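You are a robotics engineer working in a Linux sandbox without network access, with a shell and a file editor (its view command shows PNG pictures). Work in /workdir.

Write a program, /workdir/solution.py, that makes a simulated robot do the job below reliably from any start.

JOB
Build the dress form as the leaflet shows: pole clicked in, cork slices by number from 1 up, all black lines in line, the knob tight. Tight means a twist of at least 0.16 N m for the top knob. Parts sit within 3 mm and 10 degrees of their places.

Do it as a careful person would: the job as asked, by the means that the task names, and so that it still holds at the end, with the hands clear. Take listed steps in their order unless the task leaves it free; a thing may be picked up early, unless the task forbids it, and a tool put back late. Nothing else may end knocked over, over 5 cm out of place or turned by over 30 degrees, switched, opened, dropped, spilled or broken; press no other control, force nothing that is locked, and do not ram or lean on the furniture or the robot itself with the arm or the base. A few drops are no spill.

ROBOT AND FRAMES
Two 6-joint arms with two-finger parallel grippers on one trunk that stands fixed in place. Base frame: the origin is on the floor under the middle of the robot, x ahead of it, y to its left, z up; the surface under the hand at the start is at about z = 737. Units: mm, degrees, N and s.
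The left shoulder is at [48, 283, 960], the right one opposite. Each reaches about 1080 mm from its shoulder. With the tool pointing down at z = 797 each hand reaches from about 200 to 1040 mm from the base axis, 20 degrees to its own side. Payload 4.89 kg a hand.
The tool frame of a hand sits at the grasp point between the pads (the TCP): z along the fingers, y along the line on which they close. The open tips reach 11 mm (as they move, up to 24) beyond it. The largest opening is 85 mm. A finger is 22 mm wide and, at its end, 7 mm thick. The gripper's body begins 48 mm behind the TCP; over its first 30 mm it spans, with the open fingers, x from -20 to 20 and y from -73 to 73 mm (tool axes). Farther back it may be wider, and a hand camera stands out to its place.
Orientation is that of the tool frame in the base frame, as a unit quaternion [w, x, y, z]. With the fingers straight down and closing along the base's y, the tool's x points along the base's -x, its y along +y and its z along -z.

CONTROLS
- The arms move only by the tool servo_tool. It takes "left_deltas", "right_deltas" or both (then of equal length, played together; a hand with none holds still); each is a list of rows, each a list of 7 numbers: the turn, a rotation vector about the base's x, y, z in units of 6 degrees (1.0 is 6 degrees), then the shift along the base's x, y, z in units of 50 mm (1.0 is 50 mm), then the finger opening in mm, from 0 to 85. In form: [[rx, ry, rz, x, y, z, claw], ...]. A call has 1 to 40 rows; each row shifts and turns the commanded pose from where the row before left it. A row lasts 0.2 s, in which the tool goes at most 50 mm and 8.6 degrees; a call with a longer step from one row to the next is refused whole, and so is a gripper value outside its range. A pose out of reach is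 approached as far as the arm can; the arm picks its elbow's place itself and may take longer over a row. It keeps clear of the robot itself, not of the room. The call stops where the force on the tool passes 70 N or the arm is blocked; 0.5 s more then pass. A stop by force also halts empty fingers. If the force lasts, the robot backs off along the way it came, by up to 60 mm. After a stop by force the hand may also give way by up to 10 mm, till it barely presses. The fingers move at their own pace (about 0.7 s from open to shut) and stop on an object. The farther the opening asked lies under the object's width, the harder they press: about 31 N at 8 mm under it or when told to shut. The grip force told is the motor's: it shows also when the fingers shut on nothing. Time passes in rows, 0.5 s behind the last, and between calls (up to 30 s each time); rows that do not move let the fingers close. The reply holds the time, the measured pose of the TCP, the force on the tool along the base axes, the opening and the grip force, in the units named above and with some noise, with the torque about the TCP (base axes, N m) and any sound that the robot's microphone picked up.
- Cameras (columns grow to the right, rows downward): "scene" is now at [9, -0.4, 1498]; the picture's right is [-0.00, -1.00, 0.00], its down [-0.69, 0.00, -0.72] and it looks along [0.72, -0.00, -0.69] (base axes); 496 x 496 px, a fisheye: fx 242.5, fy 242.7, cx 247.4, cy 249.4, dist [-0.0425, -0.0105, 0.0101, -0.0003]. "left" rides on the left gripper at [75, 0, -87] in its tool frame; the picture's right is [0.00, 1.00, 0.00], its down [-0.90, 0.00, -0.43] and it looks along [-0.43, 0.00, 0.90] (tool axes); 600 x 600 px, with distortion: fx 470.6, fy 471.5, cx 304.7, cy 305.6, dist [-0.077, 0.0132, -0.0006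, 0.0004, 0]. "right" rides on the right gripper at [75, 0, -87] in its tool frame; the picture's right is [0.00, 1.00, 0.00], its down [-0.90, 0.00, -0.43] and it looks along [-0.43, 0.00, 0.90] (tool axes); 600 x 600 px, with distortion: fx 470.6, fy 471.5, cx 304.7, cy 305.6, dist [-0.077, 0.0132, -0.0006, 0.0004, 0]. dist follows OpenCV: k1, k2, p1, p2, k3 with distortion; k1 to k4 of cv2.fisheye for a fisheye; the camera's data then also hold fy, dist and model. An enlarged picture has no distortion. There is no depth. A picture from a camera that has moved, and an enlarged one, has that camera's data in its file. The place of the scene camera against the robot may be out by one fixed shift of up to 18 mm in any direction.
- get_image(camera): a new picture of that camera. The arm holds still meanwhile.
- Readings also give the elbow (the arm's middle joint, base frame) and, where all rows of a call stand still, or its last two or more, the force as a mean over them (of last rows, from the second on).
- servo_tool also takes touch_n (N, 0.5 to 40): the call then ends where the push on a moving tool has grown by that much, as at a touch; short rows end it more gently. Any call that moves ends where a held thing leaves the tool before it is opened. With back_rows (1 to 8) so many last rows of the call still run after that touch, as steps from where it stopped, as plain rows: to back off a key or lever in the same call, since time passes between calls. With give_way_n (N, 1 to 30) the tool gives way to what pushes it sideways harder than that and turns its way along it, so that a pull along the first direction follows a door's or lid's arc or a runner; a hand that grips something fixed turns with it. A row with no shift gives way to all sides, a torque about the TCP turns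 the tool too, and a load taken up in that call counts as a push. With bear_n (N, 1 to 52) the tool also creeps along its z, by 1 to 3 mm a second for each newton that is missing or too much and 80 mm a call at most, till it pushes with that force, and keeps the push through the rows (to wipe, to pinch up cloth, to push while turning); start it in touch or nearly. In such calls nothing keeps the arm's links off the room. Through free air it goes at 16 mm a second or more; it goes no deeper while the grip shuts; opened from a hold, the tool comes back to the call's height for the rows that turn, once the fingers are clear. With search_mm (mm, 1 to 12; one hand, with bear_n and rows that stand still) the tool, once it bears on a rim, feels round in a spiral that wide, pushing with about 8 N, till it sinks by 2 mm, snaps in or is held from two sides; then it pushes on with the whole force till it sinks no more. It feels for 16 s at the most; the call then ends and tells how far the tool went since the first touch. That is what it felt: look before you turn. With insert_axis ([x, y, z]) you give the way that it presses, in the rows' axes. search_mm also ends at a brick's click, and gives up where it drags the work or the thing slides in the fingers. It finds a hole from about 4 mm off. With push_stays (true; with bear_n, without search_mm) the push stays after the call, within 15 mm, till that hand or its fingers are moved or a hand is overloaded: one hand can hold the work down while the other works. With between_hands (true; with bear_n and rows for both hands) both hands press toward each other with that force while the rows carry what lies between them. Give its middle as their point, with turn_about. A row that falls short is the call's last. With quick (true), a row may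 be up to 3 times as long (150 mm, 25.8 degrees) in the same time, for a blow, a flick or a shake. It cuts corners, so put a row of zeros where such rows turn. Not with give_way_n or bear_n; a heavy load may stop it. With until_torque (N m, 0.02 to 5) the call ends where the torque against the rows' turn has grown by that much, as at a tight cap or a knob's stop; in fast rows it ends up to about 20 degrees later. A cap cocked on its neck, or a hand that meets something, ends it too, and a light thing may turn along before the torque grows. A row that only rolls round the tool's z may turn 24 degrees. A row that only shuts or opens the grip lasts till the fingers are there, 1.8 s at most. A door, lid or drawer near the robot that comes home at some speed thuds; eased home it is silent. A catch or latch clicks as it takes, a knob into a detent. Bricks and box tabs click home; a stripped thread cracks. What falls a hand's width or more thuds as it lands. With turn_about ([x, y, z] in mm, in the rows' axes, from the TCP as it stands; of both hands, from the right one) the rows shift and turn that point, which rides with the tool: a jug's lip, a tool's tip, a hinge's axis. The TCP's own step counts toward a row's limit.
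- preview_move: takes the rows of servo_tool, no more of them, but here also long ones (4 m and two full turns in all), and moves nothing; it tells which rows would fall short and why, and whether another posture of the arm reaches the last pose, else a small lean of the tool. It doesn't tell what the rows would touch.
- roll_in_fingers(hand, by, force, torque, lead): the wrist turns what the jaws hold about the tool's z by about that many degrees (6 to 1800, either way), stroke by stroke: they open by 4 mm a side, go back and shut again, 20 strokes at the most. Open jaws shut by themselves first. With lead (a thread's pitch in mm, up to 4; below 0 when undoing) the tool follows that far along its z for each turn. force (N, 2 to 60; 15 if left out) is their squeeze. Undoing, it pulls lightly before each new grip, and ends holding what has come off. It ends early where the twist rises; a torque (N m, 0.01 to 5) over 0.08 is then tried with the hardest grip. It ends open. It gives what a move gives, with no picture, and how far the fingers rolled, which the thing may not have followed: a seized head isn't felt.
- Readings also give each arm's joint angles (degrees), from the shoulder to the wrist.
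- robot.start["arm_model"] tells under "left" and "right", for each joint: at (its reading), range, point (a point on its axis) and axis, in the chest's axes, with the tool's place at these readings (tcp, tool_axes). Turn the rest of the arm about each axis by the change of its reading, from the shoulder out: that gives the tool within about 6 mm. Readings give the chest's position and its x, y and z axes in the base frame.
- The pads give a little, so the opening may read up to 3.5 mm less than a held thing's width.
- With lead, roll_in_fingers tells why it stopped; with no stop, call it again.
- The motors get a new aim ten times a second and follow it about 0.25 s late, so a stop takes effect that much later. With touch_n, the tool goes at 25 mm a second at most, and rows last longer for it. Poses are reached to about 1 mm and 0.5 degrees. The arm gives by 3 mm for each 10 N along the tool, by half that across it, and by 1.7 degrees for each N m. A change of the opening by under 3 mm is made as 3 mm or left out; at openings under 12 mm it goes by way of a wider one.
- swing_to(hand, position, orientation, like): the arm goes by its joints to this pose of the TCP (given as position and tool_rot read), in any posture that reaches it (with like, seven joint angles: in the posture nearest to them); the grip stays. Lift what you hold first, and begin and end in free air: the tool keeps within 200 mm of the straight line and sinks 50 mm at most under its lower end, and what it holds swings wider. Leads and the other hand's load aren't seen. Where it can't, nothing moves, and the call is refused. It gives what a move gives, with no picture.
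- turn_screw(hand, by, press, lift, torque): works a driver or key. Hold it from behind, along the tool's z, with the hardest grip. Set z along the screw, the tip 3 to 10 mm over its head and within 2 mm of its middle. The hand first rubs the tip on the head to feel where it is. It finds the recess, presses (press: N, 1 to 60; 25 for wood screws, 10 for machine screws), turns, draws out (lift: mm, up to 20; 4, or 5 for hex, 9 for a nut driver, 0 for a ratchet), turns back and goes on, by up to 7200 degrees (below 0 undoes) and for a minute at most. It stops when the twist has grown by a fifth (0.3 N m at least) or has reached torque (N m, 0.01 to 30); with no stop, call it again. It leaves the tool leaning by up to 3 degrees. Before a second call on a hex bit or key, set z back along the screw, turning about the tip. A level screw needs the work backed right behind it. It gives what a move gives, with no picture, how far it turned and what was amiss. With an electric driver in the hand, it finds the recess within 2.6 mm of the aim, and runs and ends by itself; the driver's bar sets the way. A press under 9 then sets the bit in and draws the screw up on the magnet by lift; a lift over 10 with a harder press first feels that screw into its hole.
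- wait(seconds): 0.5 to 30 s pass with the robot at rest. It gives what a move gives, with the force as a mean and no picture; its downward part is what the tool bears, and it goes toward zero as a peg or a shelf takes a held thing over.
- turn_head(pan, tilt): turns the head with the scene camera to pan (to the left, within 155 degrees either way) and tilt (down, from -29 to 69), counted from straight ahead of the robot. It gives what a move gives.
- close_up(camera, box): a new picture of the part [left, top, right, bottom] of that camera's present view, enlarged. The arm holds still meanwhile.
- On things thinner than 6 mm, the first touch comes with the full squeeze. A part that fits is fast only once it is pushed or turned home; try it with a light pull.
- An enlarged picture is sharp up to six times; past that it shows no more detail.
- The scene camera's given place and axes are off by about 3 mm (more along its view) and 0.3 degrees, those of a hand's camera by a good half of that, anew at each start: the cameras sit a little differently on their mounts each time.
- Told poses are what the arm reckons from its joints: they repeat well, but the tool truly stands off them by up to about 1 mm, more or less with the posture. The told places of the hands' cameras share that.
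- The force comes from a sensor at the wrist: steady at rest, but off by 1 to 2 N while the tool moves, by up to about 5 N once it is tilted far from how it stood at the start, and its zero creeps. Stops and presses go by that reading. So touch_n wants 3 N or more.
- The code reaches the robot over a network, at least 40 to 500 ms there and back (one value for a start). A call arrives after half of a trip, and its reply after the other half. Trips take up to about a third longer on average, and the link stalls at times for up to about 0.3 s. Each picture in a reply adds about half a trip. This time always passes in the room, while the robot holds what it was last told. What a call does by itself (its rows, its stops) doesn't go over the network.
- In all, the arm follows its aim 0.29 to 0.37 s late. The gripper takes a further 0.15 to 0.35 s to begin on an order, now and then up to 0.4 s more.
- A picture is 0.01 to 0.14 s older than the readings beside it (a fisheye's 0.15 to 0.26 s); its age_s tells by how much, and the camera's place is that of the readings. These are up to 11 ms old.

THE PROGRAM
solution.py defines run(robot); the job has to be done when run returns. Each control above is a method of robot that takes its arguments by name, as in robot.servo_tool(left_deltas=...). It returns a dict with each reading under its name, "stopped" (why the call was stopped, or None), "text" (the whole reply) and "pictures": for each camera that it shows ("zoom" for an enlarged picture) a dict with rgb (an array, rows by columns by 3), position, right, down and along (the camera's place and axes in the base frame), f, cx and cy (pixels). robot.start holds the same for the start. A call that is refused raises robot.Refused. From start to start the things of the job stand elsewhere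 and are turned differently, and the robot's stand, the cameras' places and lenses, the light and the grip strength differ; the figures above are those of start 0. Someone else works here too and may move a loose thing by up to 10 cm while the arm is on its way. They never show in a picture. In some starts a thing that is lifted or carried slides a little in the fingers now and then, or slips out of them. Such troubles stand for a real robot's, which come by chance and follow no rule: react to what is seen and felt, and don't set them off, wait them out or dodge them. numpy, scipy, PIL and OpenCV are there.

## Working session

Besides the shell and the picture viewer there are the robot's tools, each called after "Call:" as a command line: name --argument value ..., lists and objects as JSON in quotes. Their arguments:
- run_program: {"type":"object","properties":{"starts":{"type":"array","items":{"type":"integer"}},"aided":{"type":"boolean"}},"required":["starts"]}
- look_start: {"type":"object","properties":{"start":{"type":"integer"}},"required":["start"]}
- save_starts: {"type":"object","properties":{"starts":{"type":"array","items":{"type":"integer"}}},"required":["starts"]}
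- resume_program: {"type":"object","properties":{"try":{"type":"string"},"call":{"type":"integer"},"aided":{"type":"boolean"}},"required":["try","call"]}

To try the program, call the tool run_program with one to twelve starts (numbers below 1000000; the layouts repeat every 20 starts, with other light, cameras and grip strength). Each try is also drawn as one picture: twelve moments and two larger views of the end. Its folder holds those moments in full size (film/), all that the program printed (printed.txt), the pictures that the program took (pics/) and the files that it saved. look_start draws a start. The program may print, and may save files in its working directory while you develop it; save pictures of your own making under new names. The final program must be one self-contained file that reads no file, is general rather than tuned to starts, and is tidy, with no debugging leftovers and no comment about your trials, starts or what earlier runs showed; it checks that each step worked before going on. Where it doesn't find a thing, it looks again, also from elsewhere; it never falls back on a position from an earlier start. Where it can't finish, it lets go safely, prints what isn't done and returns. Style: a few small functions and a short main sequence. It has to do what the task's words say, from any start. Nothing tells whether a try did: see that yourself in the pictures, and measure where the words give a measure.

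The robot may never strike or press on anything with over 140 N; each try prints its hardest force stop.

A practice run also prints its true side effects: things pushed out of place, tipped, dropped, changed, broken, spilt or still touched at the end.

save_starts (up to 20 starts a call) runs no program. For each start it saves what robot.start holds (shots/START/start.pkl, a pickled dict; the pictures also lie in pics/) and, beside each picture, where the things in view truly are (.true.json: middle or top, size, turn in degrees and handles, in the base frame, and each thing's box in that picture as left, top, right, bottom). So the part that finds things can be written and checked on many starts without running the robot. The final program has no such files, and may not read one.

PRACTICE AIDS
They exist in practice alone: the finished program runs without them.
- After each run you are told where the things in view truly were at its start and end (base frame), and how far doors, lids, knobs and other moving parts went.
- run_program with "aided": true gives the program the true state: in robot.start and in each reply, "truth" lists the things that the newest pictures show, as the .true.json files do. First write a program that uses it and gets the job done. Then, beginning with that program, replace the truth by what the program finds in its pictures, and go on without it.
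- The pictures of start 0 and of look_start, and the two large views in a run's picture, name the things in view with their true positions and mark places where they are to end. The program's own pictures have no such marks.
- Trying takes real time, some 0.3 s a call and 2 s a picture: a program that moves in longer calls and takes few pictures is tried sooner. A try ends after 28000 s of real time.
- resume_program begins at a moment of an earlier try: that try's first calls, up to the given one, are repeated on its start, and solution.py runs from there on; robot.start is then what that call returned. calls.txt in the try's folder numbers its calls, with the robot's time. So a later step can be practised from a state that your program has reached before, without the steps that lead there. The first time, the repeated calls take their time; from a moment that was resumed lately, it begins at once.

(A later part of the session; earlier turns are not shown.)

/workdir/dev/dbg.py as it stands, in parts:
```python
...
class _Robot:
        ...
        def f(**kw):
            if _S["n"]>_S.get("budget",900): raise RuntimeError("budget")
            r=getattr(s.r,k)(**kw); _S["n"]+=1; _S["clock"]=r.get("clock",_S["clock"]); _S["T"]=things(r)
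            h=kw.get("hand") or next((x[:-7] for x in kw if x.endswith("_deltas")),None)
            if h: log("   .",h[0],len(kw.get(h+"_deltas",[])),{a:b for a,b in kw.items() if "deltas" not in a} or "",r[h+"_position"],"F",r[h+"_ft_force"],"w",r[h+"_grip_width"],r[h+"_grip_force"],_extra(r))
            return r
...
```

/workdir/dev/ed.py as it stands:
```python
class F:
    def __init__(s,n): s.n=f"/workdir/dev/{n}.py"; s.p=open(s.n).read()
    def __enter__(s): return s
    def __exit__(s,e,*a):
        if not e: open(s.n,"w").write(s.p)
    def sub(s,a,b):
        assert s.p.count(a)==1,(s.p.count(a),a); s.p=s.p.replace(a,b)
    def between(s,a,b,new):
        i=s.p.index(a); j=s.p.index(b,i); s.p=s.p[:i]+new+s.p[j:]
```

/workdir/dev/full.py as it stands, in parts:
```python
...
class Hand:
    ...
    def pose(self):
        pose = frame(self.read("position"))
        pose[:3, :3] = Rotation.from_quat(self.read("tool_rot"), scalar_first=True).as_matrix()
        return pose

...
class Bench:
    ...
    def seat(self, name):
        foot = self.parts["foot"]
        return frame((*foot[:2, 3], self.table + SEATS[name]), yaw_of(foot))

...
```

```bash
cd /workdir/dev; cat > /tmp/e.py <<'EOF'
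from ed import F
with F("p3") as f:
    f.sub("tilt > 80 and pose[:3, 2] @ (pose - self.seat(name))[:3, 3] < 0:", "tilt > 80 and pose[:3, 2] @ (middle - self.seat(name)[:3, 3]) < 0:")
EOF
PYTHONPATH=. python3 /tmp/e.py; cat mk.sh dbg.py force.py; cat fake.py f1.py
```

```text
#!/bin/bash
# mk.sh [extra python]  -> solution.py with debug wrappers
cd /workdir; cat dev/p1.py dev/p2.py dev/p3.py dev/p4.py > dev/full.py; cat dev/full.py dev/dbg.py > solution.py; echo "$1" >> solution.py; python3 -c "import solution"


# ======== debug wrappers
import warnings; warnings.simplefilter("ignore")
import builtins, json, time, pickle, sys
np.set_printoptions(suppress=True,linewidth=200,legacy="1.25")
_SIZES=[(92,58),(90,58),(86,56),(76,50),(65,44),(68,46),(75,53),(79,57),(84,57),(93,52),(93,42)]
def things(r):
    T={}
    for t in r.get("truth",[]):
        n=t["name"].split()[-1]
        try:
            if n=="slice": n=_SIZES.index(tuple(int(v) for v in t["size"][:2]))+1
            T[{"piece":"neck"}.get(n,n)]=(np.array(t["centre"],float),t["yaw"],t["tilt"])
        except Exception: pass
    return T
_S={"T":{},"n":0,"clock":0,"t0":time.time()}
def log(*a):
    with open("log.txt","a") as f: builtins.print(f"{_S['n']:3d} {_S['clock']:5.0f} {time.time()-_S['t0']:5.0f}",*a,file=f)
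def print(*a): log("PRINT",*a); builtins.print(*a)
_KNOWN=("clock","_position","_tool_rot","_ft_force","_wrist_torque","_grip_width","_grip_force","_joint angles","_elbow","chest ","head pan","joints allow","mean force")
def _extra(r): return " | ".join(l for l in r["text"].split("\n") if not any(k in l.split(":")[0] for k in _KNOWN))[:260]
def _p(p): return f"{p[:3,3].round(1)} {Rotation.from_matrix(p[:3,:3]).as_euler('ZYX',degrees=True).round(1)}"
class _Robot:
    def __init__(s,r): s.r=r; s.start=r.start; s.Refused=r.Refused
    def __getattr__(s,k):
        def f(**kw):
            if _S["n"]>_S.get("budget",900): raise RuntimeError("budget")
            r=getattr(s.r,k)(**kw); _S["n"]+=1; _S["clock"]=r.get("clock",_S["clock"]); _S["T"]=things(r)
            h=kw.get("hand") or next((x[:-7] for x in kw if x.endswith("_deltas")),None)
            if h: log("   .",h[0],len(kw.get(h+"_deltas",[])),{a:b for a,b in kw.items() if "deltas" not in a} or "",r[h+"_position"],"F",r[h+"_ft_force"],"w",r[h+"_grip_width"],r[h+"_grip_force"],_extra(r))
            return r
        return f
_fit=View.fit
def _fit2(s,name,g,*a):
    sc,p=_fit(s,name,g,*a); who=sys._getframe(2).f_code.co_name; who={'inspect':'search','second_look':'take'}.get(who,who)
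    if len(g)==1 or sc>0.5 and sc>SURE[name]-.08:
        e=""; t=_S["T"].get({"pin":"pole","pole end":"pole"}.get(name,name))
        if t: e=f"err {(placed(p,(body(name).min(0)+body(name).max(0))/2)-t[0]).round(1)} yaw {wrapped(yaw_of(p)-t[1]):.1f} tilt {tilt_of(p):.1f}/{t[2]}"
        log("  FIT",who,name,"%.2f"%sc,_p(p),"moved",(p-g[0])[:3,3].round(1),e)
    with open("fits.pkl","ab") as f: pickle.dump((_S["n"],who,name,sc,p,s.eye,g[:1],a),f)
    return sc,p
View.fit=_fit2
def _wrap(name,owner=None):
    f=getattr(owner,name) if owner else globals()[name]
    def g(*a,**k):
        d=[_p(x) if isinstance(x,np.ndarray) and x.shape==(4,4) else x.name+":"+str(x.load) if isinstance(x,Hand) else f"{x.hand.name} {_p(x.pose)} w{x.width:.0f}/{x.opening:.0f}" if isinstance(x,Grip) else x for x in a[:2 if name=='search' else 9] if not isinstance(x,Bench)]
        log(name.upper(),*d)
        try: r=f(*a,**k)
        except Trouble as t: log("  !!",name,t); raise
        if name in("lower","calibrate"): log("  ->",name,round(r,1))
        if name=="trace_pole" and "pole" in a[0].parts: p=a[0].parts["pole"]; log("  POLE",_p(p),middle_of("pole",p).round(1),round(tilt_of(p),1),_S["T"].get("pole"))
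        if name=="take_stock": b=a[0]; log("  STOCK table",b.table,"scene",b.scene_error.round(1),[h.camera_error.round(1) for h in b.hands])
        return r
    if owner: setattr(owner,name,g)
    else: globals()[name]=g
for _n in "mount take set_down push nudge shift seat_pole press_home thread screw_on".split(): _wrap(_n)
for _n in "survey search take_stock calibrate trace_pole".split(): _wrap(_n,Bench)
_wrap("lower",Hand)
_run=run
def run(robot):
    r=_Robot(robot); _run(r); r.close_up(camera="scene",box=[180,160,320,300]); log("END")
# ---- forced mishaps for testing
DROP={}; FLIP=set(); NOPUSH=[]; LAST=[None]
_glide=Hand.glide
def _glide2(h,*goals):
    if DROP.get(h.load) and sys._getframe(1).f_code.co_name=="go" and sys._getframe(2).f_code.co_name in("thread","feed_pole","screw_on"):
        k=DROP[h.load].pop(0)
        P=sum(map(strides,[line(a,b) for a,b in pairwise([h.pose,*goals])]),[])
        k=min(k,max(len(P)-5,0)); P=P[:k+4]
        rows=[[*Rotation.from_matrix(b[:3,:3]@a[:3,:3].T).as_rotvec(degrees=True)/6,*(b-a)[:3,3]/50,0 if i<k else 85] for i,(a,b) in enumerate(pairwise([h.pose,*P]))]
        log("FORCED DROP",h.load)
        h.reading=h.robot.servo_tool(**{h.name+"_deltas":np.array(rows).round(5).tolist()}); h.load=None; h.claw=0
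        raise Trouble("it slipped out of the fingers")
    return _glide(h,*goals)
Hand.glide=_glide2
_thread=thread
def thread(b,h):
    if h.load in FLIP:
        FLIP.discard(h.load); log("FORCED FLIP",h.load); h.held=overturned(h.load,h.held); set_down(b,h); raise Trouble("forced flip")
    return _thread(b,h)
_ptc=push_to_click
def push_to_click(h):
    if NOPUSH and h.load: return False
    return _ptc(h)
_mount=mount
def mount(b,n):
    _mount(b,n)
    if n==LAST[0]: raise Trouble("the test ends")
"""Kinematic stand-in for the robot: tests the planning on true layouts, with random mishaps."""
import sys,glob,json,pickle,os,time,warnings; sys.path[:0]=["/workdir/dev","/workdir"]; os.environ["OMP_NUM_THREADS"]=os.environ["OPENBLAS_NUM_THREADS"]="1"
import full; from full import *; from util import load
cv2.setNumThreads(1)
SIZES=[(92,58),(90,58),(86,56),(76,50),(65,44),(68,46),(75,53),(79,57),(84,57),(93,52),(93,42)]
def layout(k):
    f=f"/workdir/dev/lay/{k}.pkl"
    if os.path.exists(f): return pickle.load(open(f,"rb"))
    from show import fits,pic
    for d in sorted(glob.glob("/workdir/runs/*_start*")):
        if int(d.split("start")[1])%20==k and os.path.exists(d+"/fits.pkl"):
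            R=fits(d); L=open(d+"/log.txt").read(); s=L[L.index("STOCK table"):].split("\n")[0]
            table=float(s.split()[2]); err=np.array(s.split("[")[1].split("]")[0].split(),float); W={}
            end=min(r[0] for r in R if r[1]=="calibrate")
            for n in sorted({r[0] for r in R if r[0]<end and r[1]!="take_stock"}):
                r=max((r for r in R if r[0]==n),key=lambda r:r[3])
                if r[2] in SURE and r[3]>SURE[r[2]]: W.setdefault(r[2],r[4])
            n=[r[0] for r in R if r[1]=="take_stock"][0]; V=[View(pic(d,i),err) for i in (n-2,n-1,n)]
            G=np.dstack([CHART,np.full(CHART.shape[:2],table+10)]); A=colour_areas(np.max([sampled(v.rgb,v.pixels(G),0) for v in V],0))
            os.makedirs("/workdir/dev/lay",exist_ok=True); out=(table,W,A,room_points(A,table)); pickle.dump(out,open(f,"wb")); return out
class Robot:
    Refused=KeyboardInterrupt; start={}
    def roll_in_fingers(s,hand,**k): return {**S.h[hand].reading,"fingers rolled":2100,"stopped":"torque asked"}
class S: pass
def put(h,pose,w=None):
    w=h.reading.get(h.name+"_grip_width",85) if w is None else w
    h.reading={h.name+"_position":pose[:3,3]+S.rng.normal(0,.3,3),h.name+"_tool_rot":Rotation.from_matrix(pose[:3,:3]).as_quat(scalar_first=True),h.name+"_grip_width":w,h.name+"_ft_force":[0,0,0],h.name+"_mean force":[0,0,0],"text":"snap","stopped":None}
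def land(name,xy,mode,spread):
    b=S.b; others=cKDTree(np.vstack([b.room]+[placed(p,skin(n)) for n,p in S.W.items() if n!=name]))
    for i in range(3000):
        at=xy+S.rng.uniform(-1,1,2)*(spread+i/10); spot=np.r_[at,b.ground(at)]
        pose=resting(name,spot,S.rng.uniform(0,360),*mode); P=placed(pose,skin(name))
        up=(b.ground(P)-P[:,2]).max(); pose=moved(pose,UP*up)
        if b.areas["table"][cells(P)].all() and up<1+10*(name=="pole") and others.query(P+UP*up)[0].min()>3: S.W[name]=pose; return
    raise RuntimeError("no landing")
def play(h,poses,**k):
    S.rows+=len(poses)+3; sp=h.arm_balls(np.array(poses))[1].min()
    if sp<-5.5: S.log.append(f"reach {sp:.0f} in {sys._getframe(2).f_code.co_name}")
    put(h,poses[-1],None if h.load else h.claw); h.heard_click=True
    if h.load and len(poses)>5 and not k and S.slips and S.rng.random()<S.p*(1+3*(h.load=='pole')):
        i=S.rng.integers(len(poses)-2); put(h,poses[i],0); n=h.load; h.load=None; S.slips-=1
        mode=(90,int(90*S.rng.integers(2))) if n=="pole" else (0,) if S.rng.random()<.3 else (180,) if n in SLICES else (90,)
        land(n,poses[i][:2,3],mode,40); S.log.append(f"slip {n} {mode}"); raise Trouble("slip")
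def feel(h,goal,n): play(h,[goal],touch=1); return 0
def lower(h,level): play(h,[moved(h.pose,UP*(level-(h.pose@h.held)[2,3]))],touch=1); return 0
def open_to(h,w):
    if h.load:
        p=h.pose@h.held; n=h.load; who=sys._getframe(2).f_code.co_name
        if who=="set_down":
            m=middle_of(n,p)
            if 45<tilt_of(p)<80: at=m-30*unit(p[:3,2]*(1,1,0)); p=resting(n,np.r_[at[:2],S.b.ground(at)],yaw_of(p))
            else: p=moved(p,UP*(S.b.ground(m)-placed(p,body(n))[:,2].min()))
            if n not in SLICES and tilt_of(S.was)>45>tilt_of(p): p=p@frame(yaw=S.rng.uniform(0,180))
        S.W[n]=p
    h.load,h.claw=None,min(float(w),85); L=sys._getframe(1).f_locals
    if w==0: S.was=S.W.pop(L["name"]); S.takes+=1
    put(h,h.pose,L["grip"].width-.7 if w==0 else h.claw)
def sight(h,name,guess,reach,free,least):
    if sys._getframe(1).f_code.co_name=="check_seated" and np.linalg.norm((S.W[name]-guess)[:3,3])>8: raise Trouble("x")
    if sys._getframe(1).f_code.co_name!="second_look" or name=="block": return guess
    if name==S.move: S.move=None; land(name,S.W[name][:2,3],(0,) if tilt_of(S.W[name])<45 else (90,),70); S.log.append(f"moved {name}"); raise Trouble("moved")
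    return guess
def survey(b):
    for h in b.hands: b.park(h)
def search(b,name,*a):
    if b.glance(middle_of(name,S.W[name]),50) is None: return
    b.parts[name]=b.settled(name,S.W[name])
def take_stock(b):
    S.b=b; S.h={h.name:h for h in b.hands}; b.table,W,b.areas,b.room=layout(S.k); b.parts["foot"]=W["foot"]
    S.W={n:b.settled(n,moved(p,S.rng.normal(0,.7,3))) for n,p in W.items()}; S.W["pole"]=S.W["block"]; b.parts=dict(S.W)
    for h in b.hands: put(h,h.home,85)
_push=full.push
def push(b,h,name,a,e,n):
    S.log.append(f"push {name}"); _push(b,h,name,a,e,n)
    p=moved(S.W[name],(e-a)[:3,3]*.75); P=placed(p,skin(name)); S.W[name]=moved(p,UP*(b.ground(P)-P[:,2]).max()*(name!="foot"))
full.push=push; full.print=lambda s:S.log.append(s) if "slip." not in s and "moved." not in s else 0
Hand.play,Hand.feel,Hand.lower,Hand.open_to,Hand.sight,Hand.look=play,feel,lower,open_to,sight,lambda *a:1
Bench.survey,Bench.search,Bench.take_stock=survey,search,take_stock; Bench.pin_of=lambda *a:None
def trial(seed):
    S.k=seed%20
    if not layout(S.k): return None
    S.rng=np.random.default_rng(seed); S.log=[]; S.rows=S.takes=0; S.p=.12; S.slips=3*(seed>=20); S.move=list(SEATS)[1+S.rng.integers(14)] if seed>=20 else None
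    import signal
    def alarm(*a): raise TimeoutError
    if __name__=="__main__": signal.signal(signal.SIGALRM,alarm); signal.alarm(150)
    t=time.time()
    try: full.run(Robot())
    except Exception as e: S.log.append("CRASH "+repr(e))
    signal.alarm(0); ok=len(S.b.built)==15 and all(np.allclose(h.pose[:3,3],h.home[:3,3],atol=10) for h in S.b.hands)
    return ok,f"{seed} {'ok' if ok else 'FAIL'} {time.time()-t:.0f}s rows {S.rows} takes {S.takes} "+"; ".join(dict.fromkeys(l.split(" Not on")[0] for l in S.log))
if __name__=="__main__":
    from multiprocessing import Pool
    n=g=0
    for r in Pool(2).imap(trial,eval(sys.argv[1])):
        if r:
            n+=1; g+=r[0]
            if len(sys.argv)>2 or not r[0] or "Trouble" in r[1] or "reach" in r[1]: print(r[1][:330],flush=True)
    print(g,"of",n)
import sys,signal,traceback; sys.path[:0]=["/workdir/dev"]
from fake import *
import warnings; warnings.simplefilter("ignore"); np.set_printoptions(suppress=True,legacy="1.25")
def _p(p): return f"{p[:3,3].round(0)} {Rotation.from_matrix(p[:3,:3]).as_euler('ZYX',degrees=True).round(0)}"
T=[]; t0=time.time()
def wrap(name,o=full):
    f=getattr(o,name)
    def g(*a,**k):
        T.append(" ".join(map(str,[f"{time.time()-t0:.0f}",name]+[_p(x) if isinstance(x,np.ndarray) and x.shape==(4,4) else f"{x.name}:{x.load} {_p(x.pose)}" if isinstance(x,Hand) else f"{x.hand.name} {_p(x.pose)} w{x.width:.0f}/{x.opening:.0f}" if isinstance(x,Grip) else x for x in a if not isinstance(x,Bench)]+([_p(a[0].parts[a[1]])] if name=="shift" else []))))
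        try: return f(*a,**k)
        except Trouble as t:
            T.append(f"   !! {name} {t}")
            if len(sys.argv)>3 and sys.argv[3] in str(t): raise SystemExit
            raise
        finally:
            if name=="go" and " go " in T[-1] and "!!" not in T[-1]: T.pop()
    setattr(o,name,g)
for n in "mount take set_down shift nudge".split(): wrap(n)
wrap("go",Bench)
def alarm(*a): traceback.print_stack(a[1],limit=6); raise SystemExit
signal.signal(signal.SIGALRM,alarm); signal.alarm(70)
try: print(trial(int(sys.argv[1])))
except SystemExit: pass
print("\n".join(T[-int(sys.argv[2]):]))
```

```bash
cd /workdir; pkill -f fake.py; cat /tmp/fake.out; dev/mk.sh "$(cat dev/force.py)
DROP.update({'pole':[2],4:[5],'neck':[4],'knob':[3]}); _S['budget']=900"; python3 dev/f1.py 53 12; python3 dev/f1.py 96 14 "no room"
```

```text
53 FAIL 14s rows 2732 takes 5 slip collar (90,); Trouble with the collar: the collar could not be gripped.; Stopped because the collar could not be mounted.
96 FAIL 21s rows 841 takes 8 slip pole (90, 0); slip pole (90, 90); slip 1 (180,); Trouble with slice 1: no room to set slice 1 down.; Stopped because slice 1 could not be mounted.
(True, '53 ok 37s rows 2558 takes 25 slip collar (90,); moved 10; slip knob (90,)')
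27 take knob right [ 677. -285.  778.] [180.   0. 180.] w27/45
27 set_down right:knob [ 677. -284.  823.] [180.   0. 180.] [0. 0. 0.]
29 take knob left [ 658. -254.  778.] [-180.    0. -180.] w27/45
29 go left:knob [ 657. -254.  823.] [-180.    0. -180.] [ 740.  123. 1063.] [-175.    0.  180.]
   !! go slip
30 shift knob [757. -73. 764.] [124.  90.   0.]
30 take knob right [749. -61. 777.] [124.   0. 180.] w27/45
30 set_down right:knob [749. -61. 822.] [124.   0. 180.] [0. 0. 0.]
30 shift knob [753. -50. 764.] [-90.  90.   0.]
30 take knob right [753. -79. 778.] [ -90.   45. -180.] w27/45
30 set_down right:knob [754. -79. 823.] [ -90.   45. -180.] [0. 0. 0.]
37 take knob left [682. -62. 778.] [180.   0. 180.] w27/45
4 shift pole [856. -18. 750.] [-126.    0.   90.]
4 take pole right [799.  24. 764.] [144.   0. 180.] w14/32
5 set_down right:pole [798.  24. 810.] [144.   0. 180.] [0. 0. 0.]
5 take pole right [ 701. -470.  762.] [  -0.  -55. -180.] w14/32
6 mount collar
6 take collar left [722. 400. 778.] [126. -54. 180.] w32/50
7 mount 1
7 take 1 left [ 683. -145.  771.] [ 21. -54. 180.] w58/76
11 go left:1 [ 684. -144.  816.] [ 21. -54. 180.] [ 712.    7. 1063.] [-102.  -54.  180.]
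   !! go slip
18 shift 1 [567.  70. 752.] [-170.    0. -180.]
18 take 1 left [559.  71. 761.] [-170.  -54. -180.] w58/76
18 set_down left:1 [559.  71. 805.] [-170.  -54. -180.] [0. 0. 0.]
   !! set_down no room to set slice 1 down
```

Call:
run_program --starts '[23,25,26,27,29,31]' --aided true

```text
start 23: the program crashed; ended at 1599 s after 901 calls; force stops 0; side effects: none; picture: runs/018_start23/film.png
truly, at the start (base frame, mm): form foot middle [794.0, -80.0, 755.0], turned -96.0 degrees; wooden collar middle [816.0, 385.0, 752.0], turned 18.0 degrees; cork slice middle [770.0, -243.0, 752.0], turned -87.0 degrees; cork slice middle [911.0, 282.0, 752.0], turned 58.0 degrees; cork slice middle [610.0, -361.0, 752.0], turned -10.0 degrees; cork slice middle [620.0, 49.0, 752.0], turned -39.0 degrees; cork slice middle [629.0, 279.0, 752.0], turned 99.0 degrees; cork slice middle [638.0, -212.0, 752.0], turned 63.0 degrees; cork slice middle [712.0, -384.0, 752.0], turned 100.0 degrees; cork slice middle [765.0, 73.0, 752.0], turned -90.0 degrees; cork slice middle [871.0, -250.0, 752.0], turned -83.0 degrees; cork slice middle [775.0, 205.0, 752.0], turned -98.0 degrees; cork slice middle [878.0, 67.0, 752.0], turned -87.0 degrees; neck piece middle [671.0, 349.0, 745.0], turned 90.0 degrees; flat pole middle [868.0, -439.0, 879.0], turned -93.0 degrees; top knob middle [682.0, -468.0, 756.0], turned 29.0 degrees
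truly, at the end (base frame, mm): form foot middle [794.0, -80.0, 755.0], turned -96.0 degrees; wooden collar middle [794.0, -81.0, 792.0], turned -96.0 degrees; cork slice middle [796.0, -80.0, 818.0], turned -96.0 degrees; cork slice middle [796.0, -80.0, 834.0], turned -95.0 degrees; cork slice middle [796.0, -81.0, 850.0], turned -96.0 degrees; cork slice middle [795.0, -81.0, 866.0], turned -95.0 degrees; cork slice middle [794.0, -80.0, 882.0], turned -95.0 degrees; cork slice middle [790.0, -80.0, 930.0], turned -96.0 degrees; cork slice middle [789.0, -80.0, 946.0], turned -96.0 degrees; cork slice middle [792.0, -81.0, 962.0], turned -96.0 degrees; cork slice middle [795.0, -80.0, 978.0], turned -96.0 degrees; neck piece middle [794.0, -80.0, 997.0], turned -97.0 degrees; top knob middle [694.0, -266.0, 756.0], turned 21.0 degrees; pole board middle [762.0, -341.0, 754.0], turned -93.0 degrees
Trouble with the pole: it slipped out of the fingers.
Trouble with slice 4: it slipped out of the fingers.
Trouble with the neck: it slipped out of the fingers.
Trouble with the knob: it slipped out of the fingers.
Trouble with the knob: no hand can get at the knob.
Trouble with the knob: no hand can get at the knob.
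Traceback (most recent call last):
  File "solution.py", line 1430, in run
    r=_Robot(robot); _run(r); r.close_up(camera="scene",box=[180,160,320,300]); log("END")
                     ~~~~^^^
  File "solution.py", line 1364, in run
    mount(bench, name)
    ~~~~~^^^^^^^^^^^^^
  File "solution.py", line 1456, in mount
    _mount(b,n)
    ~~~~~~^^^^^
  File "solution.py", line 1417, in g
    try: r=f(*a,**k)
           ~^^^^^^^^
  File "solution.py", line 1338, in mount
    bench.find(name)
    ~~~~~~~~~~^^^^^^
  File "solution.py", line 875, in find
    self.find_missing()
    ~~~~~~~~~~~~~~~~~^^
  File "solution.py", line 871, in find_missing
    self.search(name, self.leads(name), 30)
    ~~~~~~~~~~~^^^^^^^^^^^^^^^^^^^^^^^^^^^^
  File "solution.py", line 1417, in g
    try: r=f(*a,**k)
           ~^^^^^^^^
  File "solution.py", line 865, in search
    self.inspect(name, np.r_[spot, self.ground(spot)], reach)
    ~~~~~~~~~~~~^^^^^^^^^^^^^^^^^^^^^^^^^^^^^^^^^^^^^^^^^^^^^
  File "solution.py", line 851, in inspect
    view = self.glance(place, reach + max(radius_of(name), 47) + 8)
  File "solution.py", line 788, in glance
    self.go(hand, pose)
    ~~~~~~~^^^^^^^^^^^^
  File "solution.py", line 737, in go
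    hand.glide(*route)
    ~~~~~~~~~~^^^^^^^^
  File "solution.py", line 1443, in _glide2
    return _glide(h,*goals)
  File "solution.py", line 488, in glide
    stopped = self.play(sum(map(strides, legs), []) + [legs[-1][-1]])
  File "solution.py", line 475, in play
    self.reading = self.robot.servo_tool(**deltas, **options)
                   ~~~~~~~~~~~~~~~~~~~~~^^^^^^^^^^^^^^^^^^^^^
  File "solution.py", line 1396, in f
    if _S["n"]>_S.get("budget",900): raise RuntimeError("budget")
                                     ^^^^^^^^^^^^^^^^^^^^^^^^^^^^
RuntimeError: budget

start 25: the program ran to its end; ended at 844 s after 372 calls; force stops 0; side effects: df slice4 on the floor; picture: runs/018_start25/film.png
truly, at the start (base frame, mm): form foot middle [769.0, 48.0, 754.0], turned -85.0 degrees; wooden collar middle [721.0, 497.0, 752.0], turned 121.0 degrees; cork slice middle [781.0, -101.0, 752.0], turned -83.0 degrees; cork slice middle [883.0, 410.0, 752.0], turned 45.0 degrees; cork slice middle [628.0, -250.0, 752.0], turned 88.0 degrees; cork slice middle [625.0, 171.0, 752.0], turned -94.0 degrees; cork slice middle [629.0, 274.0, 752.0], turned 10.0 degrees; cork slice middle [631.0, -91.0, 752.0], turned -24.0 degrees; cork slice middle [778.0, -217.0, 752.0], turned -137.0 degrees; cork slice middle [756.0, 214.0, 752.0], turned -87.0 degrees; cork slice middle [882.0, -101.0, 752.0], turned -79.0 degrees; cork slice middle [758.0, 346.0, 752.0], turned -95.0 degrees; cork slice middle [869.0, 215.0, 752.0], turned -84.0 degrees; neck piece middle [794.0, 469.0, 755.0], turned -136.0 degrees; flat pole middle [891.0, -290.0, 878.0], turned -89.0 degrees; top knob middle [696.0, -265.0, 756.0], turned -118.0 degrees
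truly, at the end (base frame, mm): form foot middle [769.0, 48.0, 754.0], turned -85.0 degrees; wooden collar middle [769.0, 47.0, 792.0], turned 95.0 degrees; cork slice middle [771.0, 48.0, 818.0], turned -85.0 degrees; cork slice middle [771.0, 48.0, 834.0], turned -85.0 degrees; cork slice middle [771.0, 48.0, 850.0], turned -85.0 degrees; cork slice middle [760.0, 103.0, 2.0], turned -104.0 degrees; cork slice middle [629.0, 274.0, 752.0], turned 10.0 degrees; cork slice middle [631.0, -91.0, 752.0], turned -24.0 degrees; cork slice middle [778.0, -218.0, 752.0], turned -137.0 degrees; cork slice middle [756.0, 214.0, 752.0], turned -87.0 degrees; cork slice middle [882.0, -101.0, 752.0], turned -80.0 degrees; cork slice middle [758.0, 346.0, 752.0], turned -95.0 degrees; cork slice middle [869.0, 215.0, 752.0], turned -84.0 degrees; neck piece middle [794.0, 469.0, 755.0], turned -136.0 degrees; flat pole middle [769.0, 48.0, 886.0], turned -86.0 degrees; top knob middle [696.0, -265.0, 756.0], turned -118.0 degrees
Trouble with the pole: it slipped out of the fingers.
Trouble with slice 4: it slipped out of the fingers.
Stopped because slice 4 is nowhere to be seen. Not on the form: slice 4, slice 5, slice 6, slice 7, slice 8, slice 9, slice 10, slice 11, the neck, the knob.

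start 26: the program ran to its end; ended at 884 s after 409 calls; force stops 0; side effects: df slice4 on the floor; picture: runs/018_start26/film.png
truly, at the start (base frame, mm): form foot middle [765.0, 9.0, 761.0], turned -91.0 degrees; wooden collar middle [827.0, 410.0, 769.0], turned -24.0 degrees; cork slice middle [733.0, -143.0, 759.0], turned -90.0 degrees; cork slice middle [936.0, 366.0, 759.0], turned 32.0 degrees; cork slice middle [574.0, -261.0, 759.0], turned 44.0 degrees; cork slice middle [653.0, 166.0, 759.0], turned 26.0 degrees; cork slice middle [674.0, 280.0, 759.0], turned -50.0 degrees; cork slice middle [622.0, -133.0, 759.0], turned -90.0 degrees; cork slice middle [715.0, -274.0, 759.0], turned -104.0 degrees; cork slice middle [757.0, 171.0, 759.0], turned -93.0 degrees; cork slice middle [834.0, -154.0, 759.0], turned -86.0 degrees; cork slice middle [773.0, 303.0, 759.0], turned -101.0 degrees; cork slice middle [870.0, 160.0, 759.0], turned -90.0 degrees; neck piece middle [809.0, 463.0, 752.0], turned 81.0 degrees; flat pole middle [823.0, -344.0, 885.0], turned -96.0 degrees; top knob middle [661.0, -344.0, 762.0], turned 21.0 degrees
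truly, at the end (base frame, mm): form foot middle [765.0, 9.0, 761.0], turned -91.0 degrees; wooden collar middle [765.0, 9.0, 799.0], turned -91.0 degrees; cork slice middle [767.0, 8.0, 825.0], turned -90.0 degrees; cork slice middle [767.0, 8.0, 841.0], turned -91.0 degrees; cork slice middle [767.0, 8.0, 857.0], turned -90.0 degrees; cork slice middle [254.0, -322.0, 9.0], turned 177.0 degrees; cork slice middle [674.0, 280.0, 759.0], turned -50.0 degrees; cork slice middle [622.0, -133.0, 759.0], turned -90.0 degrees; cork slice middle [715.0, -274.0, 759.0], turned -104.0 degrees; cork slice middle [757.0, 171.0, 759.0], turned -93.0 degrees; cork slice middle [843.0, -157.0, 759.0], turned -94.0 degrees; cork slice middle [773.0, 303.0, 759.0], turned -101.0 degrees; cork slice middle [870.0, 160.0, 759.0], turned -90.0 degrees; neck piece middle [809.0, 463.0, 752.0], turned 81.0 degrees; flat pole middle [765.0, 9.0, 893.0], turned 89.0 degrees; top knob middle [661.0, -344.0, 762.0], turned 21.0 degrees
Trouble with the pole: it slipped out of the fingers.
Trouble with slice 3: it slipped out of the fingers.
Trouble with slice 4: it slipped out of the fingers.
Stopped because slice 4 is nowhere to be seen. Not on the form: slice 4, slice 5, slice 6, slice 7, slice 8, slice 9, slice 10, slice 11, the neck, the knob.

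start 27: the program ran to its end; ended at 1464 s after 571 calls; force stops 0; side effects: none; picture: runs/018_start27/film.png
truly, at the start (base frame, mm): form foot middle [801.0, -68.0, 753.0], turned -99.0 degrees; wooden collar middle [670.0, 340.0, 761.0], turned 28.0 degrees; cork slice middle [762.0, -228.0, 751.0], turned -88.0 degrees; cork slice middle [928.0, 283.0, 751.0], turned -27.0 degrees; cork slice middle [581.0, -338.0, 749.0], turned -47.0 degrees; cork slice middle [665.0, 60.0, 751.0], turned 167.0 degrees; cork slice middle [673.0, 208.0, 751.0], turned -66.0 degrees; cork slice middle [650.0, -221.0, 751.0], turned -88.0 degrees; cork slice middle [745.0, -378.0, 751.0], turned -64.0 degrees; cork slice middle [776.0, 87.0, 751.0], turned -91.0 degrees; cork slice middle [863.0, -236.0, 751.0], turned -84.0 degrees; cork slice middle [789.0, 206.0, 751.0], turned 172.0 degrees; cork slice middle [889.0, 79.0, 751.0], turned -88.0 degrees; neck piece middle [747.0, 270.0, 754.0], turned 95.0 degrees; flat pole middle [857.0, -426.0, 877.0], turned -94.0 degrees; top knob middle [689.0, -450.0, 755.0], turned -94.0 degrees
truly, at the end (base frame, mm): form foot middle [801.0, -68.0, 753.0], turned -99.0 degrees; wooden collar middle [801.0, -68.0, 791.0], turned -99.0 degrees; cork slice middle [803.0, -68.0, 817.0], turned -99.0 degrees; cork slice middle [803.0, -68.0, 833.0], turned -99.0 degrees; cork slice middle [803.0, -68.0, 848.0], turned -99.0 degrees; cork slice middle [801.0, -68.0, 864.0], turned -99.0 degrees; cork slice middle [800.0, -68.0, 880.0], turned -99.0 degrees; cork slice middle [799.0, -68.0, 896.0], turned -99.0 degrees; cork slice middle [798.0, -67.0, 912.0], turned -99.0 degrees; cork slice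 middle [796.0, -67.0, 928.0], turned -99.0 degrees; cork slice middle [796.0, -67.0, 944.0], turned -100.0 degrees; cork slice middle [799.0, -67.0, 960.0], turned -100.0 degrees; cork slice middle [801.0, -68.0, 976.0], turned -99.0 degrees; neck piece middle [800.0, -67.0, 995.0], turned -99.0 degrees; top knob middle [801.0, -68.0, 1020.0], turned 112.0 degrees
Trouble with the pole: it slipped out of the fingers.
Trouble with slice 4: it slipped out of the fingers.
Trouble with the neck: it slipped out of the fingers.
Trouble with the knob: it slipped out of the fingers.

start 29: the program ran to its end; ended at 1242 s after 506 calls; force stops 0; side effects: none; picture: runs/018_start29/film.png
truly, at the start (base frame, mm): form foot middle [670.0, 45.0, 769.0], turned -96.0 degrees; wooden collar middle [785.0, 416.0, 777.0], turned 171.0 degrees; cork slice middle [636.0, -116.0, 767.0], turned -90.0 degrees; cork slice middle [846.0, 370.0, 767.0], turned -97.0 degrees; cork slice middle [483.0, -199.0, 767.0], turned 68.0 degrees; cork slice middle [537.0, 168.0, 767.0], turned -140.0 degrees; cork slice middle [540.0, 398.0, 767.0], turned 32.0 degrees; cork slice middle [462.0, -91.0, 764.0], turned -22.0 degrees; cork slice middle [590.0, -267.0, 767.0], turned -148.0 degrees; cork slice middle [660.0, 199.0, 767.0], turned -93.0 degrees; cork slice middle [736.0, -127.0, 767.0], turned -86.0 degrees; cork slice middle [690.0, 321.0, 767.0], turned 176.0 degrees; cork slice middle [773.0, 188.0, 767.0], turned -90.0 degrees; neck piece middle [703.0, 388.0, 770.0], turned -141.0 degrees; flat pole middle [725.0, -316.0, 893.0], turned -96.0 degrees; top knob middle [556.0, -335.0, 771.0], turned -96.0 degrees
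truly, at the end (base frame, mm): form foot middle [670.0, 45.0, 769.0], turned -96.0 degrees; wooden collar middle [670.0, 45.0, 807.0], turned 83.0 degrees; cork slice middle [673.0, 44.0, 833.0], turned -97.0 degrees; cork slice middle [672.0, 45.0, 849.0], turned -96.0 degrees; cork slice middle [673.0, 45.0, 865.0], turned -96.0 degrees; cork slice middle [671.0, 45.0, 881.0], turned -96.0 degrees; cork slice middle [670.0, 45.0, 897.0], turned -96.0 degrees; cork slice middle [669.0, 45.0, 912.0], turned -96.0 degrees; cork slice middle [667.0, 45.0, 928.0], turned -96.0 degrees; cork slice middle [666.0, 46.0, 944.0], turned -96.0 degrees; cork slice middle [666.0, 45.0, 960.0], turned -96.0 degrees; cork slice middle [668.0, 45.0, 976.0], turned -96.0 degrees; cork slice middle [670.0, 45.0, 992.0], turned -96.0 degrees; neck piece middle [670.0, 45.0, 1011.0], turned -96.0 degrees; top knob middle [670.0, 45.0, 1036.0], turned -123.0 degrees
Trouble with the pole: it slipped out of the fingers.
Trouble with the collar: the collar is not where it was expected.
Trouble with slice 4: it slipped out of the fingers.
Trouble with the neck: it slipped out of the fingers.
Trouble with the knob: it slipped out of the fingers.

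start 31: the program crashed; ended at 1595 s after 901 calls; force stops 0; side effects: none; picture: runs/018_start31/film.png
truly, at the start (base frame, mm): form foot middle [665.0, 69.0, 765.0], turned -93.0 degrees; wooden collar middle [602.0, 474.0, 773.0], turned 3.0 degrees; cork slice middle [688.0, -85.0, 763.0], turned -80.0 degrees; cork slice middle [835.0, 407.0, 760.0], turned -41.0 degrees; cork slice middle [588.0, -223.0, 763.0], turned -83.0 degrees; cork slice middle [569.0, 191.0, 763.0], turned -171.0 degrees; cork slice middle [543.0, 303.0, 763.0], turned -26.0 degrees; cork slice middle [525.0, -48.0, 763.0], turned -68.0 degrees; cork slice middle [738.0, -236.0, 763.0], turned 54.0 degrees; cork slice middle [675.0, 211.0, 763.0], turned -40.0 degrees; cork slice middle [789.0, -80.0, 763.0], turned -76.0 degrees; cork slice middle [646.0, 369.0, 763.0], turned -127.0 degrees; cork slice middle [774.0, 237.0, 763.0], turned -80.0 degrees; neck piece middle [558.0, 522.0, 756.0], turned -118.0 degrees; flat pole middle [808.0, -268.0, 889.0], turned -86.0 degrees; top knob middle [653.0, -267.0, 767.0], turned -65.0 degrees
truly, at the end (base frame, mm): form foot middle [665.0, 69.0, 765.0], turned -93.0 degrees; wooden collar middle [665.0, 69.0, 803.0], turned 87.0 degrees; cork slice middle [668.0, 69.0, 829.0], turned -94.0 degrees; cork slice middle [668.0, 69.0, 845.0], turned -94.0 degrees; cork slice middle [667.0, 69.0, 861.0], turned -94.0 degrees; cork slice middle [666.0, 69.0, 877.0], turned -93.0 degrees; cork slice middle [665.0, 69.0, 893.0], turned -93.0 degrees; cork slice middle [664.0, 69.0, 908.0], turned -93.0 degrees; cork slice middle [661.0, 69.0, 924.0], turned -93.0 degrees; cork slice middle [660.0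, 70.0, 940.0], turned -94.0 degrees; cork slice middle [660.0, 69.0, 956.0], turned -93.0 degrees; cork slice middle [663.0, 69.0, 972.0], turned -93.0 degrees; cork slice middle [665.0, 69.0, 988.0], turned -93.0 degrees; neck piece middle [666.0, 69.0, 1007.0], turned 87.0 degrees; top knob middle [861.0, -124.0, 759.0], turned -39.0 degrees
e with the pole: it slipped out of the fingers.
Trouble with slice 4: it slipped out of the fingers.
Trouble with the neck: it slipped out of the fingers.
Trouble with the knob: it slipped out of the fingers.
Trouble with the knob: no hand can get at the knob.
Trouble with the knob: no hand can get at the knob.
Trouble with the knob: no hand can get at the knob.
Trouble with the knob: no hand can get at the knob.
Trouble with the knob: no hand can get at the knob.
Traceback (most recent call last):
  File "solution.py", line 1430, in run
    r=_Robot(robot); _run(r); r.close_up(camera="scene",box=[180,160,320,300]); log("END")
                     ~~~~^^^
  File "solution.py", line 1364, in run
    mount(bench, name)
    ~~~~~^^^^^^^^^^^^^
  File "solution.py", line 1456, in mount
    _mount(b,n)
    ~~~~~~^^^^^
  File "solution.py", line 1417, in g
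    try: r=f(*a,**k)
           ~^^^^^^^^
  File "solution.py", line 1338, in mount
    bench.find(name)
    ~~~~~~~~~~^^^^^^
  File "solution.py", line 881, in find
    self.search(name, sorted(spots, key=lambda spot: np.linalg.norm(spot - HANDY_SPOT)), 70)
    ~~~~~~~~~~~^^^^^^^^^^^^^^^^^^^^^^^^^^^^^^^^^^^^^^^^^^^^^^^^^^^^^^^^^^^^^^^^^^^^^^^^^^^^^
  File "solution.py", line 1417, in g
    try: r=f(*a,**k)
           ~^^^^^^^^
  File "solution.py", line 865, in search
    self.inspect(name, np.r_[spot, self.ground(spot)], reach)
    ~~~~~~~~~~~~^^^^^^^^^^^^^^^^^^^^^^^^^^^^^^^^^^^^^^^^^^^^^
  File "solution.py", line 851, in inspect
    view = self.glance(place, reach + max(radius_of(name), 47) + 8)
  File "solution.py", line 788, in glance
    self.go(hand, pose)
    ~~~~~~~^^^^^^^^^^^^
  File "solution.py", line 737, in go
    hand.glide(*route)
    ~~~~~~~~~~^^^^^^^^
  File "solution.py", line 1443, in _glide2
    return _glide(h,*goals)
  File "solution.py", line 488, in glide
    stopped = self.play(sum(map(strides, legs), []) + [legs[-1][-1]])
  File "solution.py", line 475, in play
    self.reading = self.robot.servo_tool(**deltas, **options)
                   ~~~~~~~~~~~~~~~~~~~~~^^^^^^^^^^^^^^^^^^^^^
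  File "solution.py", line 1396, in f
    if _S["n"]>_S.get("budget",900): raise RuntimeError("budget")
                                     ^^^^^^^^^^^^^^^^^^^^^^^^^^^^
RuntimeError: budget
```

```bash
cd /workdir; for s in 23 31; do echo == $s; awk '/FORCED DROP knob/{f=1} f' runs/018_start$s/log.txt | grep -v "   \. " | cut -c1-190 | head -24; done
```

```text
== 23
476   926   869 FORCED DROP knob
477   929   871   !! screw_on it slipped out of the fingers
477   929   871 PRINT Trouble with the knob: it slipped out of the fingers.
477   929   871 SURVEY
481   932   875 SEARCH knob
483   935   877   FIT search knob 0.64 [ 706.5 -313.   731.8] [-0.5  0.   0. ] moved [  0.5   7.  -12.6] err [  6.5   3.  -12.2] yaw -37.5 tilt 0.0/163
483   935   877 SHIFT knob
483   935   877 NUDGE knob
483   935   877 PUSH right:None knob [ 712.7 -347.9  774.2] [-170.    0. -180.] [ 702.3 -288.8  774.2] [-170.    0. -180.] 6
487   946   884 SURVEY
491   949   888 SEARCH knob
493   952   890   FIT search knob 0.53 [ 694.7 -263.1  742.5] [-0.3  0.   0. ] moved [-5.3  6.9 -2. ] err [ 0.7  2.9 -1.5] yaw -21.3 tilt 0.0/163
495   954   892   FIT search knob 0.12 [ 604.8 -388.   744.7] [0.6 0.  0. ] moved [ 2.8 -4.   0.2] err [ -89.2 -122.     0.7] yaw -20.4 tilt 0.0/163
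497   956   894   FIT search knob 0.17 [ 583.  -318.6  740.3] [-0.2  0.   0. ] moved [-23.   15.4  -4.1] err [-111.   -52.6   -3.7] yaw -21.2 tilt 0.0/163
499   958   896   FIT search knob 0.21 [ 606.5 -478.4  745.4] [-1.  0.  0.] moved [  8.5 -24.4   0.9] err [ -87.5 -212.4    1.4] yaw -22.0 tilt 0.0/163
501   959   897   FIT search knob 0.17 [ 575.  -442.6  744.3] [-0.4  0.   0. ] moved [-25.  -24.6  -0.2] err [-119.  -176.6    0.3] yaw -21.4 tilt 0.0/163
503   961   899   FIT search knob 0.16 [ 584.1 -293.1  742.4] [-0.  0.  0.] moved [-21.9   8.9  -2. ] err [-109.9  -27.1   -1.6] yaw -21.0 tilt 0.0/163
505   963   901   FIT search knob 0.33 [ 599.9 -478.6  744. ] [0.3 0.  0. ] moved [ 1.9 -0.6 -0.4] err [ -94.1 -212.6    0. ] yaw -20.7 tilt 0.0/163
505   963   901   FIT search knob 0.52 [ 603.5 -492.   757.7] [86.7 90.   0. ] moved [ 17.5 -14.   -0.3] err [ -89.8 -214.     1.7] yaw 102.2 tilt 90.0/163
508   969   905   FIT search knob 0.17 [622.  191.7 745.9] [0.2 0.  0. ] moved [4.  1.7 1.4] err [-72.  457.7   1.9] yaw -20.8 tilt 0.0/163
510   971   906   FIT search knob 0.24 [619.6  28.8 743.9] [-0.2  0.   0. ] moved [  9.6 -21.2  -0.6] err [-74.4 294.8  -0.1] yaw -21.2 tilt 0.0/163
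513   976   911   FIT search knob 0.17 [ 621.7 -186.9  744.7] [-0.1  0.   0. ] moved [11.7 21.1  0.2] err [-72.3  79.1   0.7] yaw -21.1 tilt 0.0/163
516   981   914   FIT search knob 0.19 [626.8 286.7 745.8] [0.4 0.  0. ] moved [ 4.8 -7.3  1.3] err [-67.2 552.7   1.8] yaw -20.6 tilt 0.0/163
518   984   917   FIT search knob 0.21 [617.8 113.9 744.7] [-0.1  0.   0. ] moved [5.8 3.9 0.3] err [-76.2 379.9   0.7] yaw -21.1 tilt 0.0/163
== 31
423   816   789 FORCED DROP knob
424   818   792   !! screw_on it slipped out of the fingers
424   818   792 PRINT Trouble with the knob: it slipped out of the fingers.
424   818   792 SURVEY
428   822   795 SEARCH knob
430   825   798   FIT search knob 0.47 [ 862.1 -123.7  743.3] [-0.2  0.   0. ] moved [ 6.1 -1.7 -0.4] err [ 1.1  0.3 -3.7] yaw 38.8 tilt 0.0/90
430   825   798   FIT search knob 0.72 [ 869.  -115.3  754.1] [-130.8   90.     0. ] moved [25.   6.7 -3. ] err [ 0.2 -0.4 -4.9] yaw -68.4 tilt 90.0/90
430   825   798 SHIFT knob
430   825   798 NUDGE knob
430   825   798   !! nudge no hand can get at the knob
430   825   798   !! shift no hand can get at the knob
430   825   798 PRINT Trouble with the knob: no hand can get at the knob.
430   825   798 SURVEY
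434   829   802 SEARCH knob
436   833   804   FIT search knob 0.48 [ 861.6 -123.8  744.3] [-0.3  0.   0. ] moved [ 5.6 -1.8  0.6] err [ 0.6  0.2 -2.7] yaw 38.7 tilt 0.0/90
436   833   804   FIT search knob 0.68 [ 868.1 -115.5  755.1] [-129.3   90.     0. ] moved [24.1  6.5 -2.1] err [-0.5 -0.8 -3.9] yaw -66.9 tilt 90.0/90
438   836   807   FIT search knob 0.14 [ 541.  -263.6  755. ] [0.3 0.  0. ] moved [5.  2.4 1.3] err [-320.  -139.6    8. ] yaw 39.3 tilt 0.0/90
440   839   809   FIT search knob 0.28 [535.2 -45.8 754.4] [0.4 0.  0. ] moved [17.2  6.2  0.7] err [-325.8   78.2    7.4] yaw 39.4 tilt 0.0/90
440   839   809   FIT search knob 0.53 [531.7 -33.  768.3] [-86.8  90.    0. ] moved [25.7 19.   1.1] err [-328.6   79.1    9.3] yaw -39.4 tilt 90.0/90
442   841   811   FIT search knob 0.16 [ 553.5 -338.   753.5] [-0.1  0.   0. ] moved [ 15.5 -28.   -0.1] err [-307.5 -214.     6.5] yaw 38.9 tilt 0.0/90
444   843   813   FIT search knob 0.32 [ 551.8 -343.3  754.5] [-0.  0.  0.] moved [9.8 0.7 0.9] err [-309.2 -219.3    7.5] yaw 39.0 tilt 0.0/90
444   843   813 SURVEY
448   845   816 SEARCH knob
450   849   819   FIT search knob 0.48 [ 860.9 -123.4  745.1] [-0.4  0.   0. ] moved [ 4.9 -1.4  1.5] err [-0.1  0.6 -1.9] yaw 38.6 tilt 0.0/90
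```

```bash
cd /workdir; for s in 25 26; do echo == $s; grep -B4 -A3 "FORCED DROP 4" runs/018_start$s/log.txt | cut -c1-200; done; grep -B6 -A1 "Trouble with slice 3" runs/018_start26/log.txt | cut -c1-220; cat dev/show.py
```

```text
== 25
187   437   443    . l 7 {'touch_n': 7} [625.2, 178.9, 770.5] F [-0.5, 0.6, 0.7] w 68.7 0.1 
188   439   445    . l 1  [625.1, 179.4, 770.5] F [-0.7, 0.3, 0.5] w 48.1 42.0 
189   440   446    . l 2  [625.3, 179.2, 815.1] F [-0.2, -0.3, 0.0] w 48.1 42.1 
189   440   446 THREAD left:4
189   440   447 FORCED DROP 4
190   443   449    . l 8  [731.1, 80.6, 1062.9] F [-0.3, 0.8, 1.0] w 85.3 0.1 heard: thud, thud
190   443   449   !! thread it slipped out of the fingers
190   443   449 PRINT Trouble with slice 4: it slipped out of the fingers.
== 26
219   465   464    . l 7 {'touch_n': 7} [645.5, 163.5, 776.8] F [0.9, 0.6, 0.2] w 68.9 0.1 
220   467   466    . l 1  [645.4, 163.5, 776.9] F [0.0, 1.8, -0.3] w 48.0 35.6 
221   468   467    . l 2  [646.0, 163.5, 822.0] F [0.4, 0.8, -0.7] w 48.0 35.8 
221   468   467 THREAD left:4
221   468   473 FORCED DROP 4
222   476   478    . l 9  [544.5, 211.9, 920.0] F [-0.4, -0.5, -1.4] w 85.2 0.0 heard: thud, thud
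222   476   478   !! thread it slipped out of the fingers
222   476   478 PRINT Trouble with slice 4: it slipped out of the fingers.
182   382   399   FIT take 3 0.91 [ 575.6 -262.9  751.5] [43.9 -0.3 -0.1] moved [1.3 0.1 0.5] err [-0.1 -0.2  0.5] yaw -0.1 tilt 0.3/0
183   384   400    . r 2  [605.0, -231.4, 802.4] F [-0.8, -2.7, -0.1] w 74.4 0.0 
184   386   401    . r 7 {'touch_n': 7} [579.5, -255.5, 775.8] F [-0.6, -3.1, -0.3] w 74.4 0.0 
185   388   403    . r 1  [579.6, -255.3, 775.9] F [-0.7, -3.0, -0.1] w 54.5 35.5 
186   390   404    . r 2  [579.2, -255.5, 820.7] F [-0.9, -3.2, -0.8] w 42.7 0.1 stopped in row 2 (right hand): the held thing left the tool; the commanded pose is now the measured one
186   390   404   !! take it slipped out of the fingers
186   390   404 PRINT Trouble with slice 3: it slipped out of the fingers.
187   394   407    . r 18  [764.1, -52.6, 921.6] F [0.4, 2.8, -1.2] w 85.2 0.2 
#!/usr/bin/env python3
# show.py run_start:call ...   draws the logged fits on their pictures
import sys,glob,pickle; sys.path[:0]=["/workdir/dev","/workdir"]
from full import *; from vis import *; from util import load
def fits(d):
    f=open(d+"/fits.pkl","rb"); R=[]
    while True:
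        try: R.append(pickle.load(f))
        except EOFError: return R
def pic(d,n):
    calls=[l for l in open(d+"/calls.txt").read().split("\n") if l.strip()]
    k=sum("close_up" in l for l in calls if l.split()[0].rstrip(":.").isdigit() and int(l.split()[0].rstrip(":."))<=n)
    return load(sorted(glob.glob(d+"/pics/*_zoom.png"),key=lambda s:int(s.split("/")[-1].split("_")[0]))[k-1])
def view(d,n):
    p=pic(d,n); F=[r for r in fits(d) if r[0]==n]
    return View(p,F[0][5]-p["position"] if F else 0),F
if __name__=="__main__":
    ims=[]
    for a in sys.argv[1:]:
        r,ns=a.split(":"); r,s=r.split("_"); d=f"/workdir/runs/{r}_start{s}"
        for n in ns.split(","):
            v,F=view(d,int(n))
            if F: f=max(F,key=lambda f:f[3]); ims.append(draw(v,f[2],f[4],f"{s}:{n} {f[1]} {f[2]} {f[3]:.2f}",350))
            else: ims.append(cv2.resize(np.uint8(v.rgb[...,::-1]),(350,350),interpolation=cv2.INTER_AREA))
    sheet(ims,min(4,len(ims)))
```

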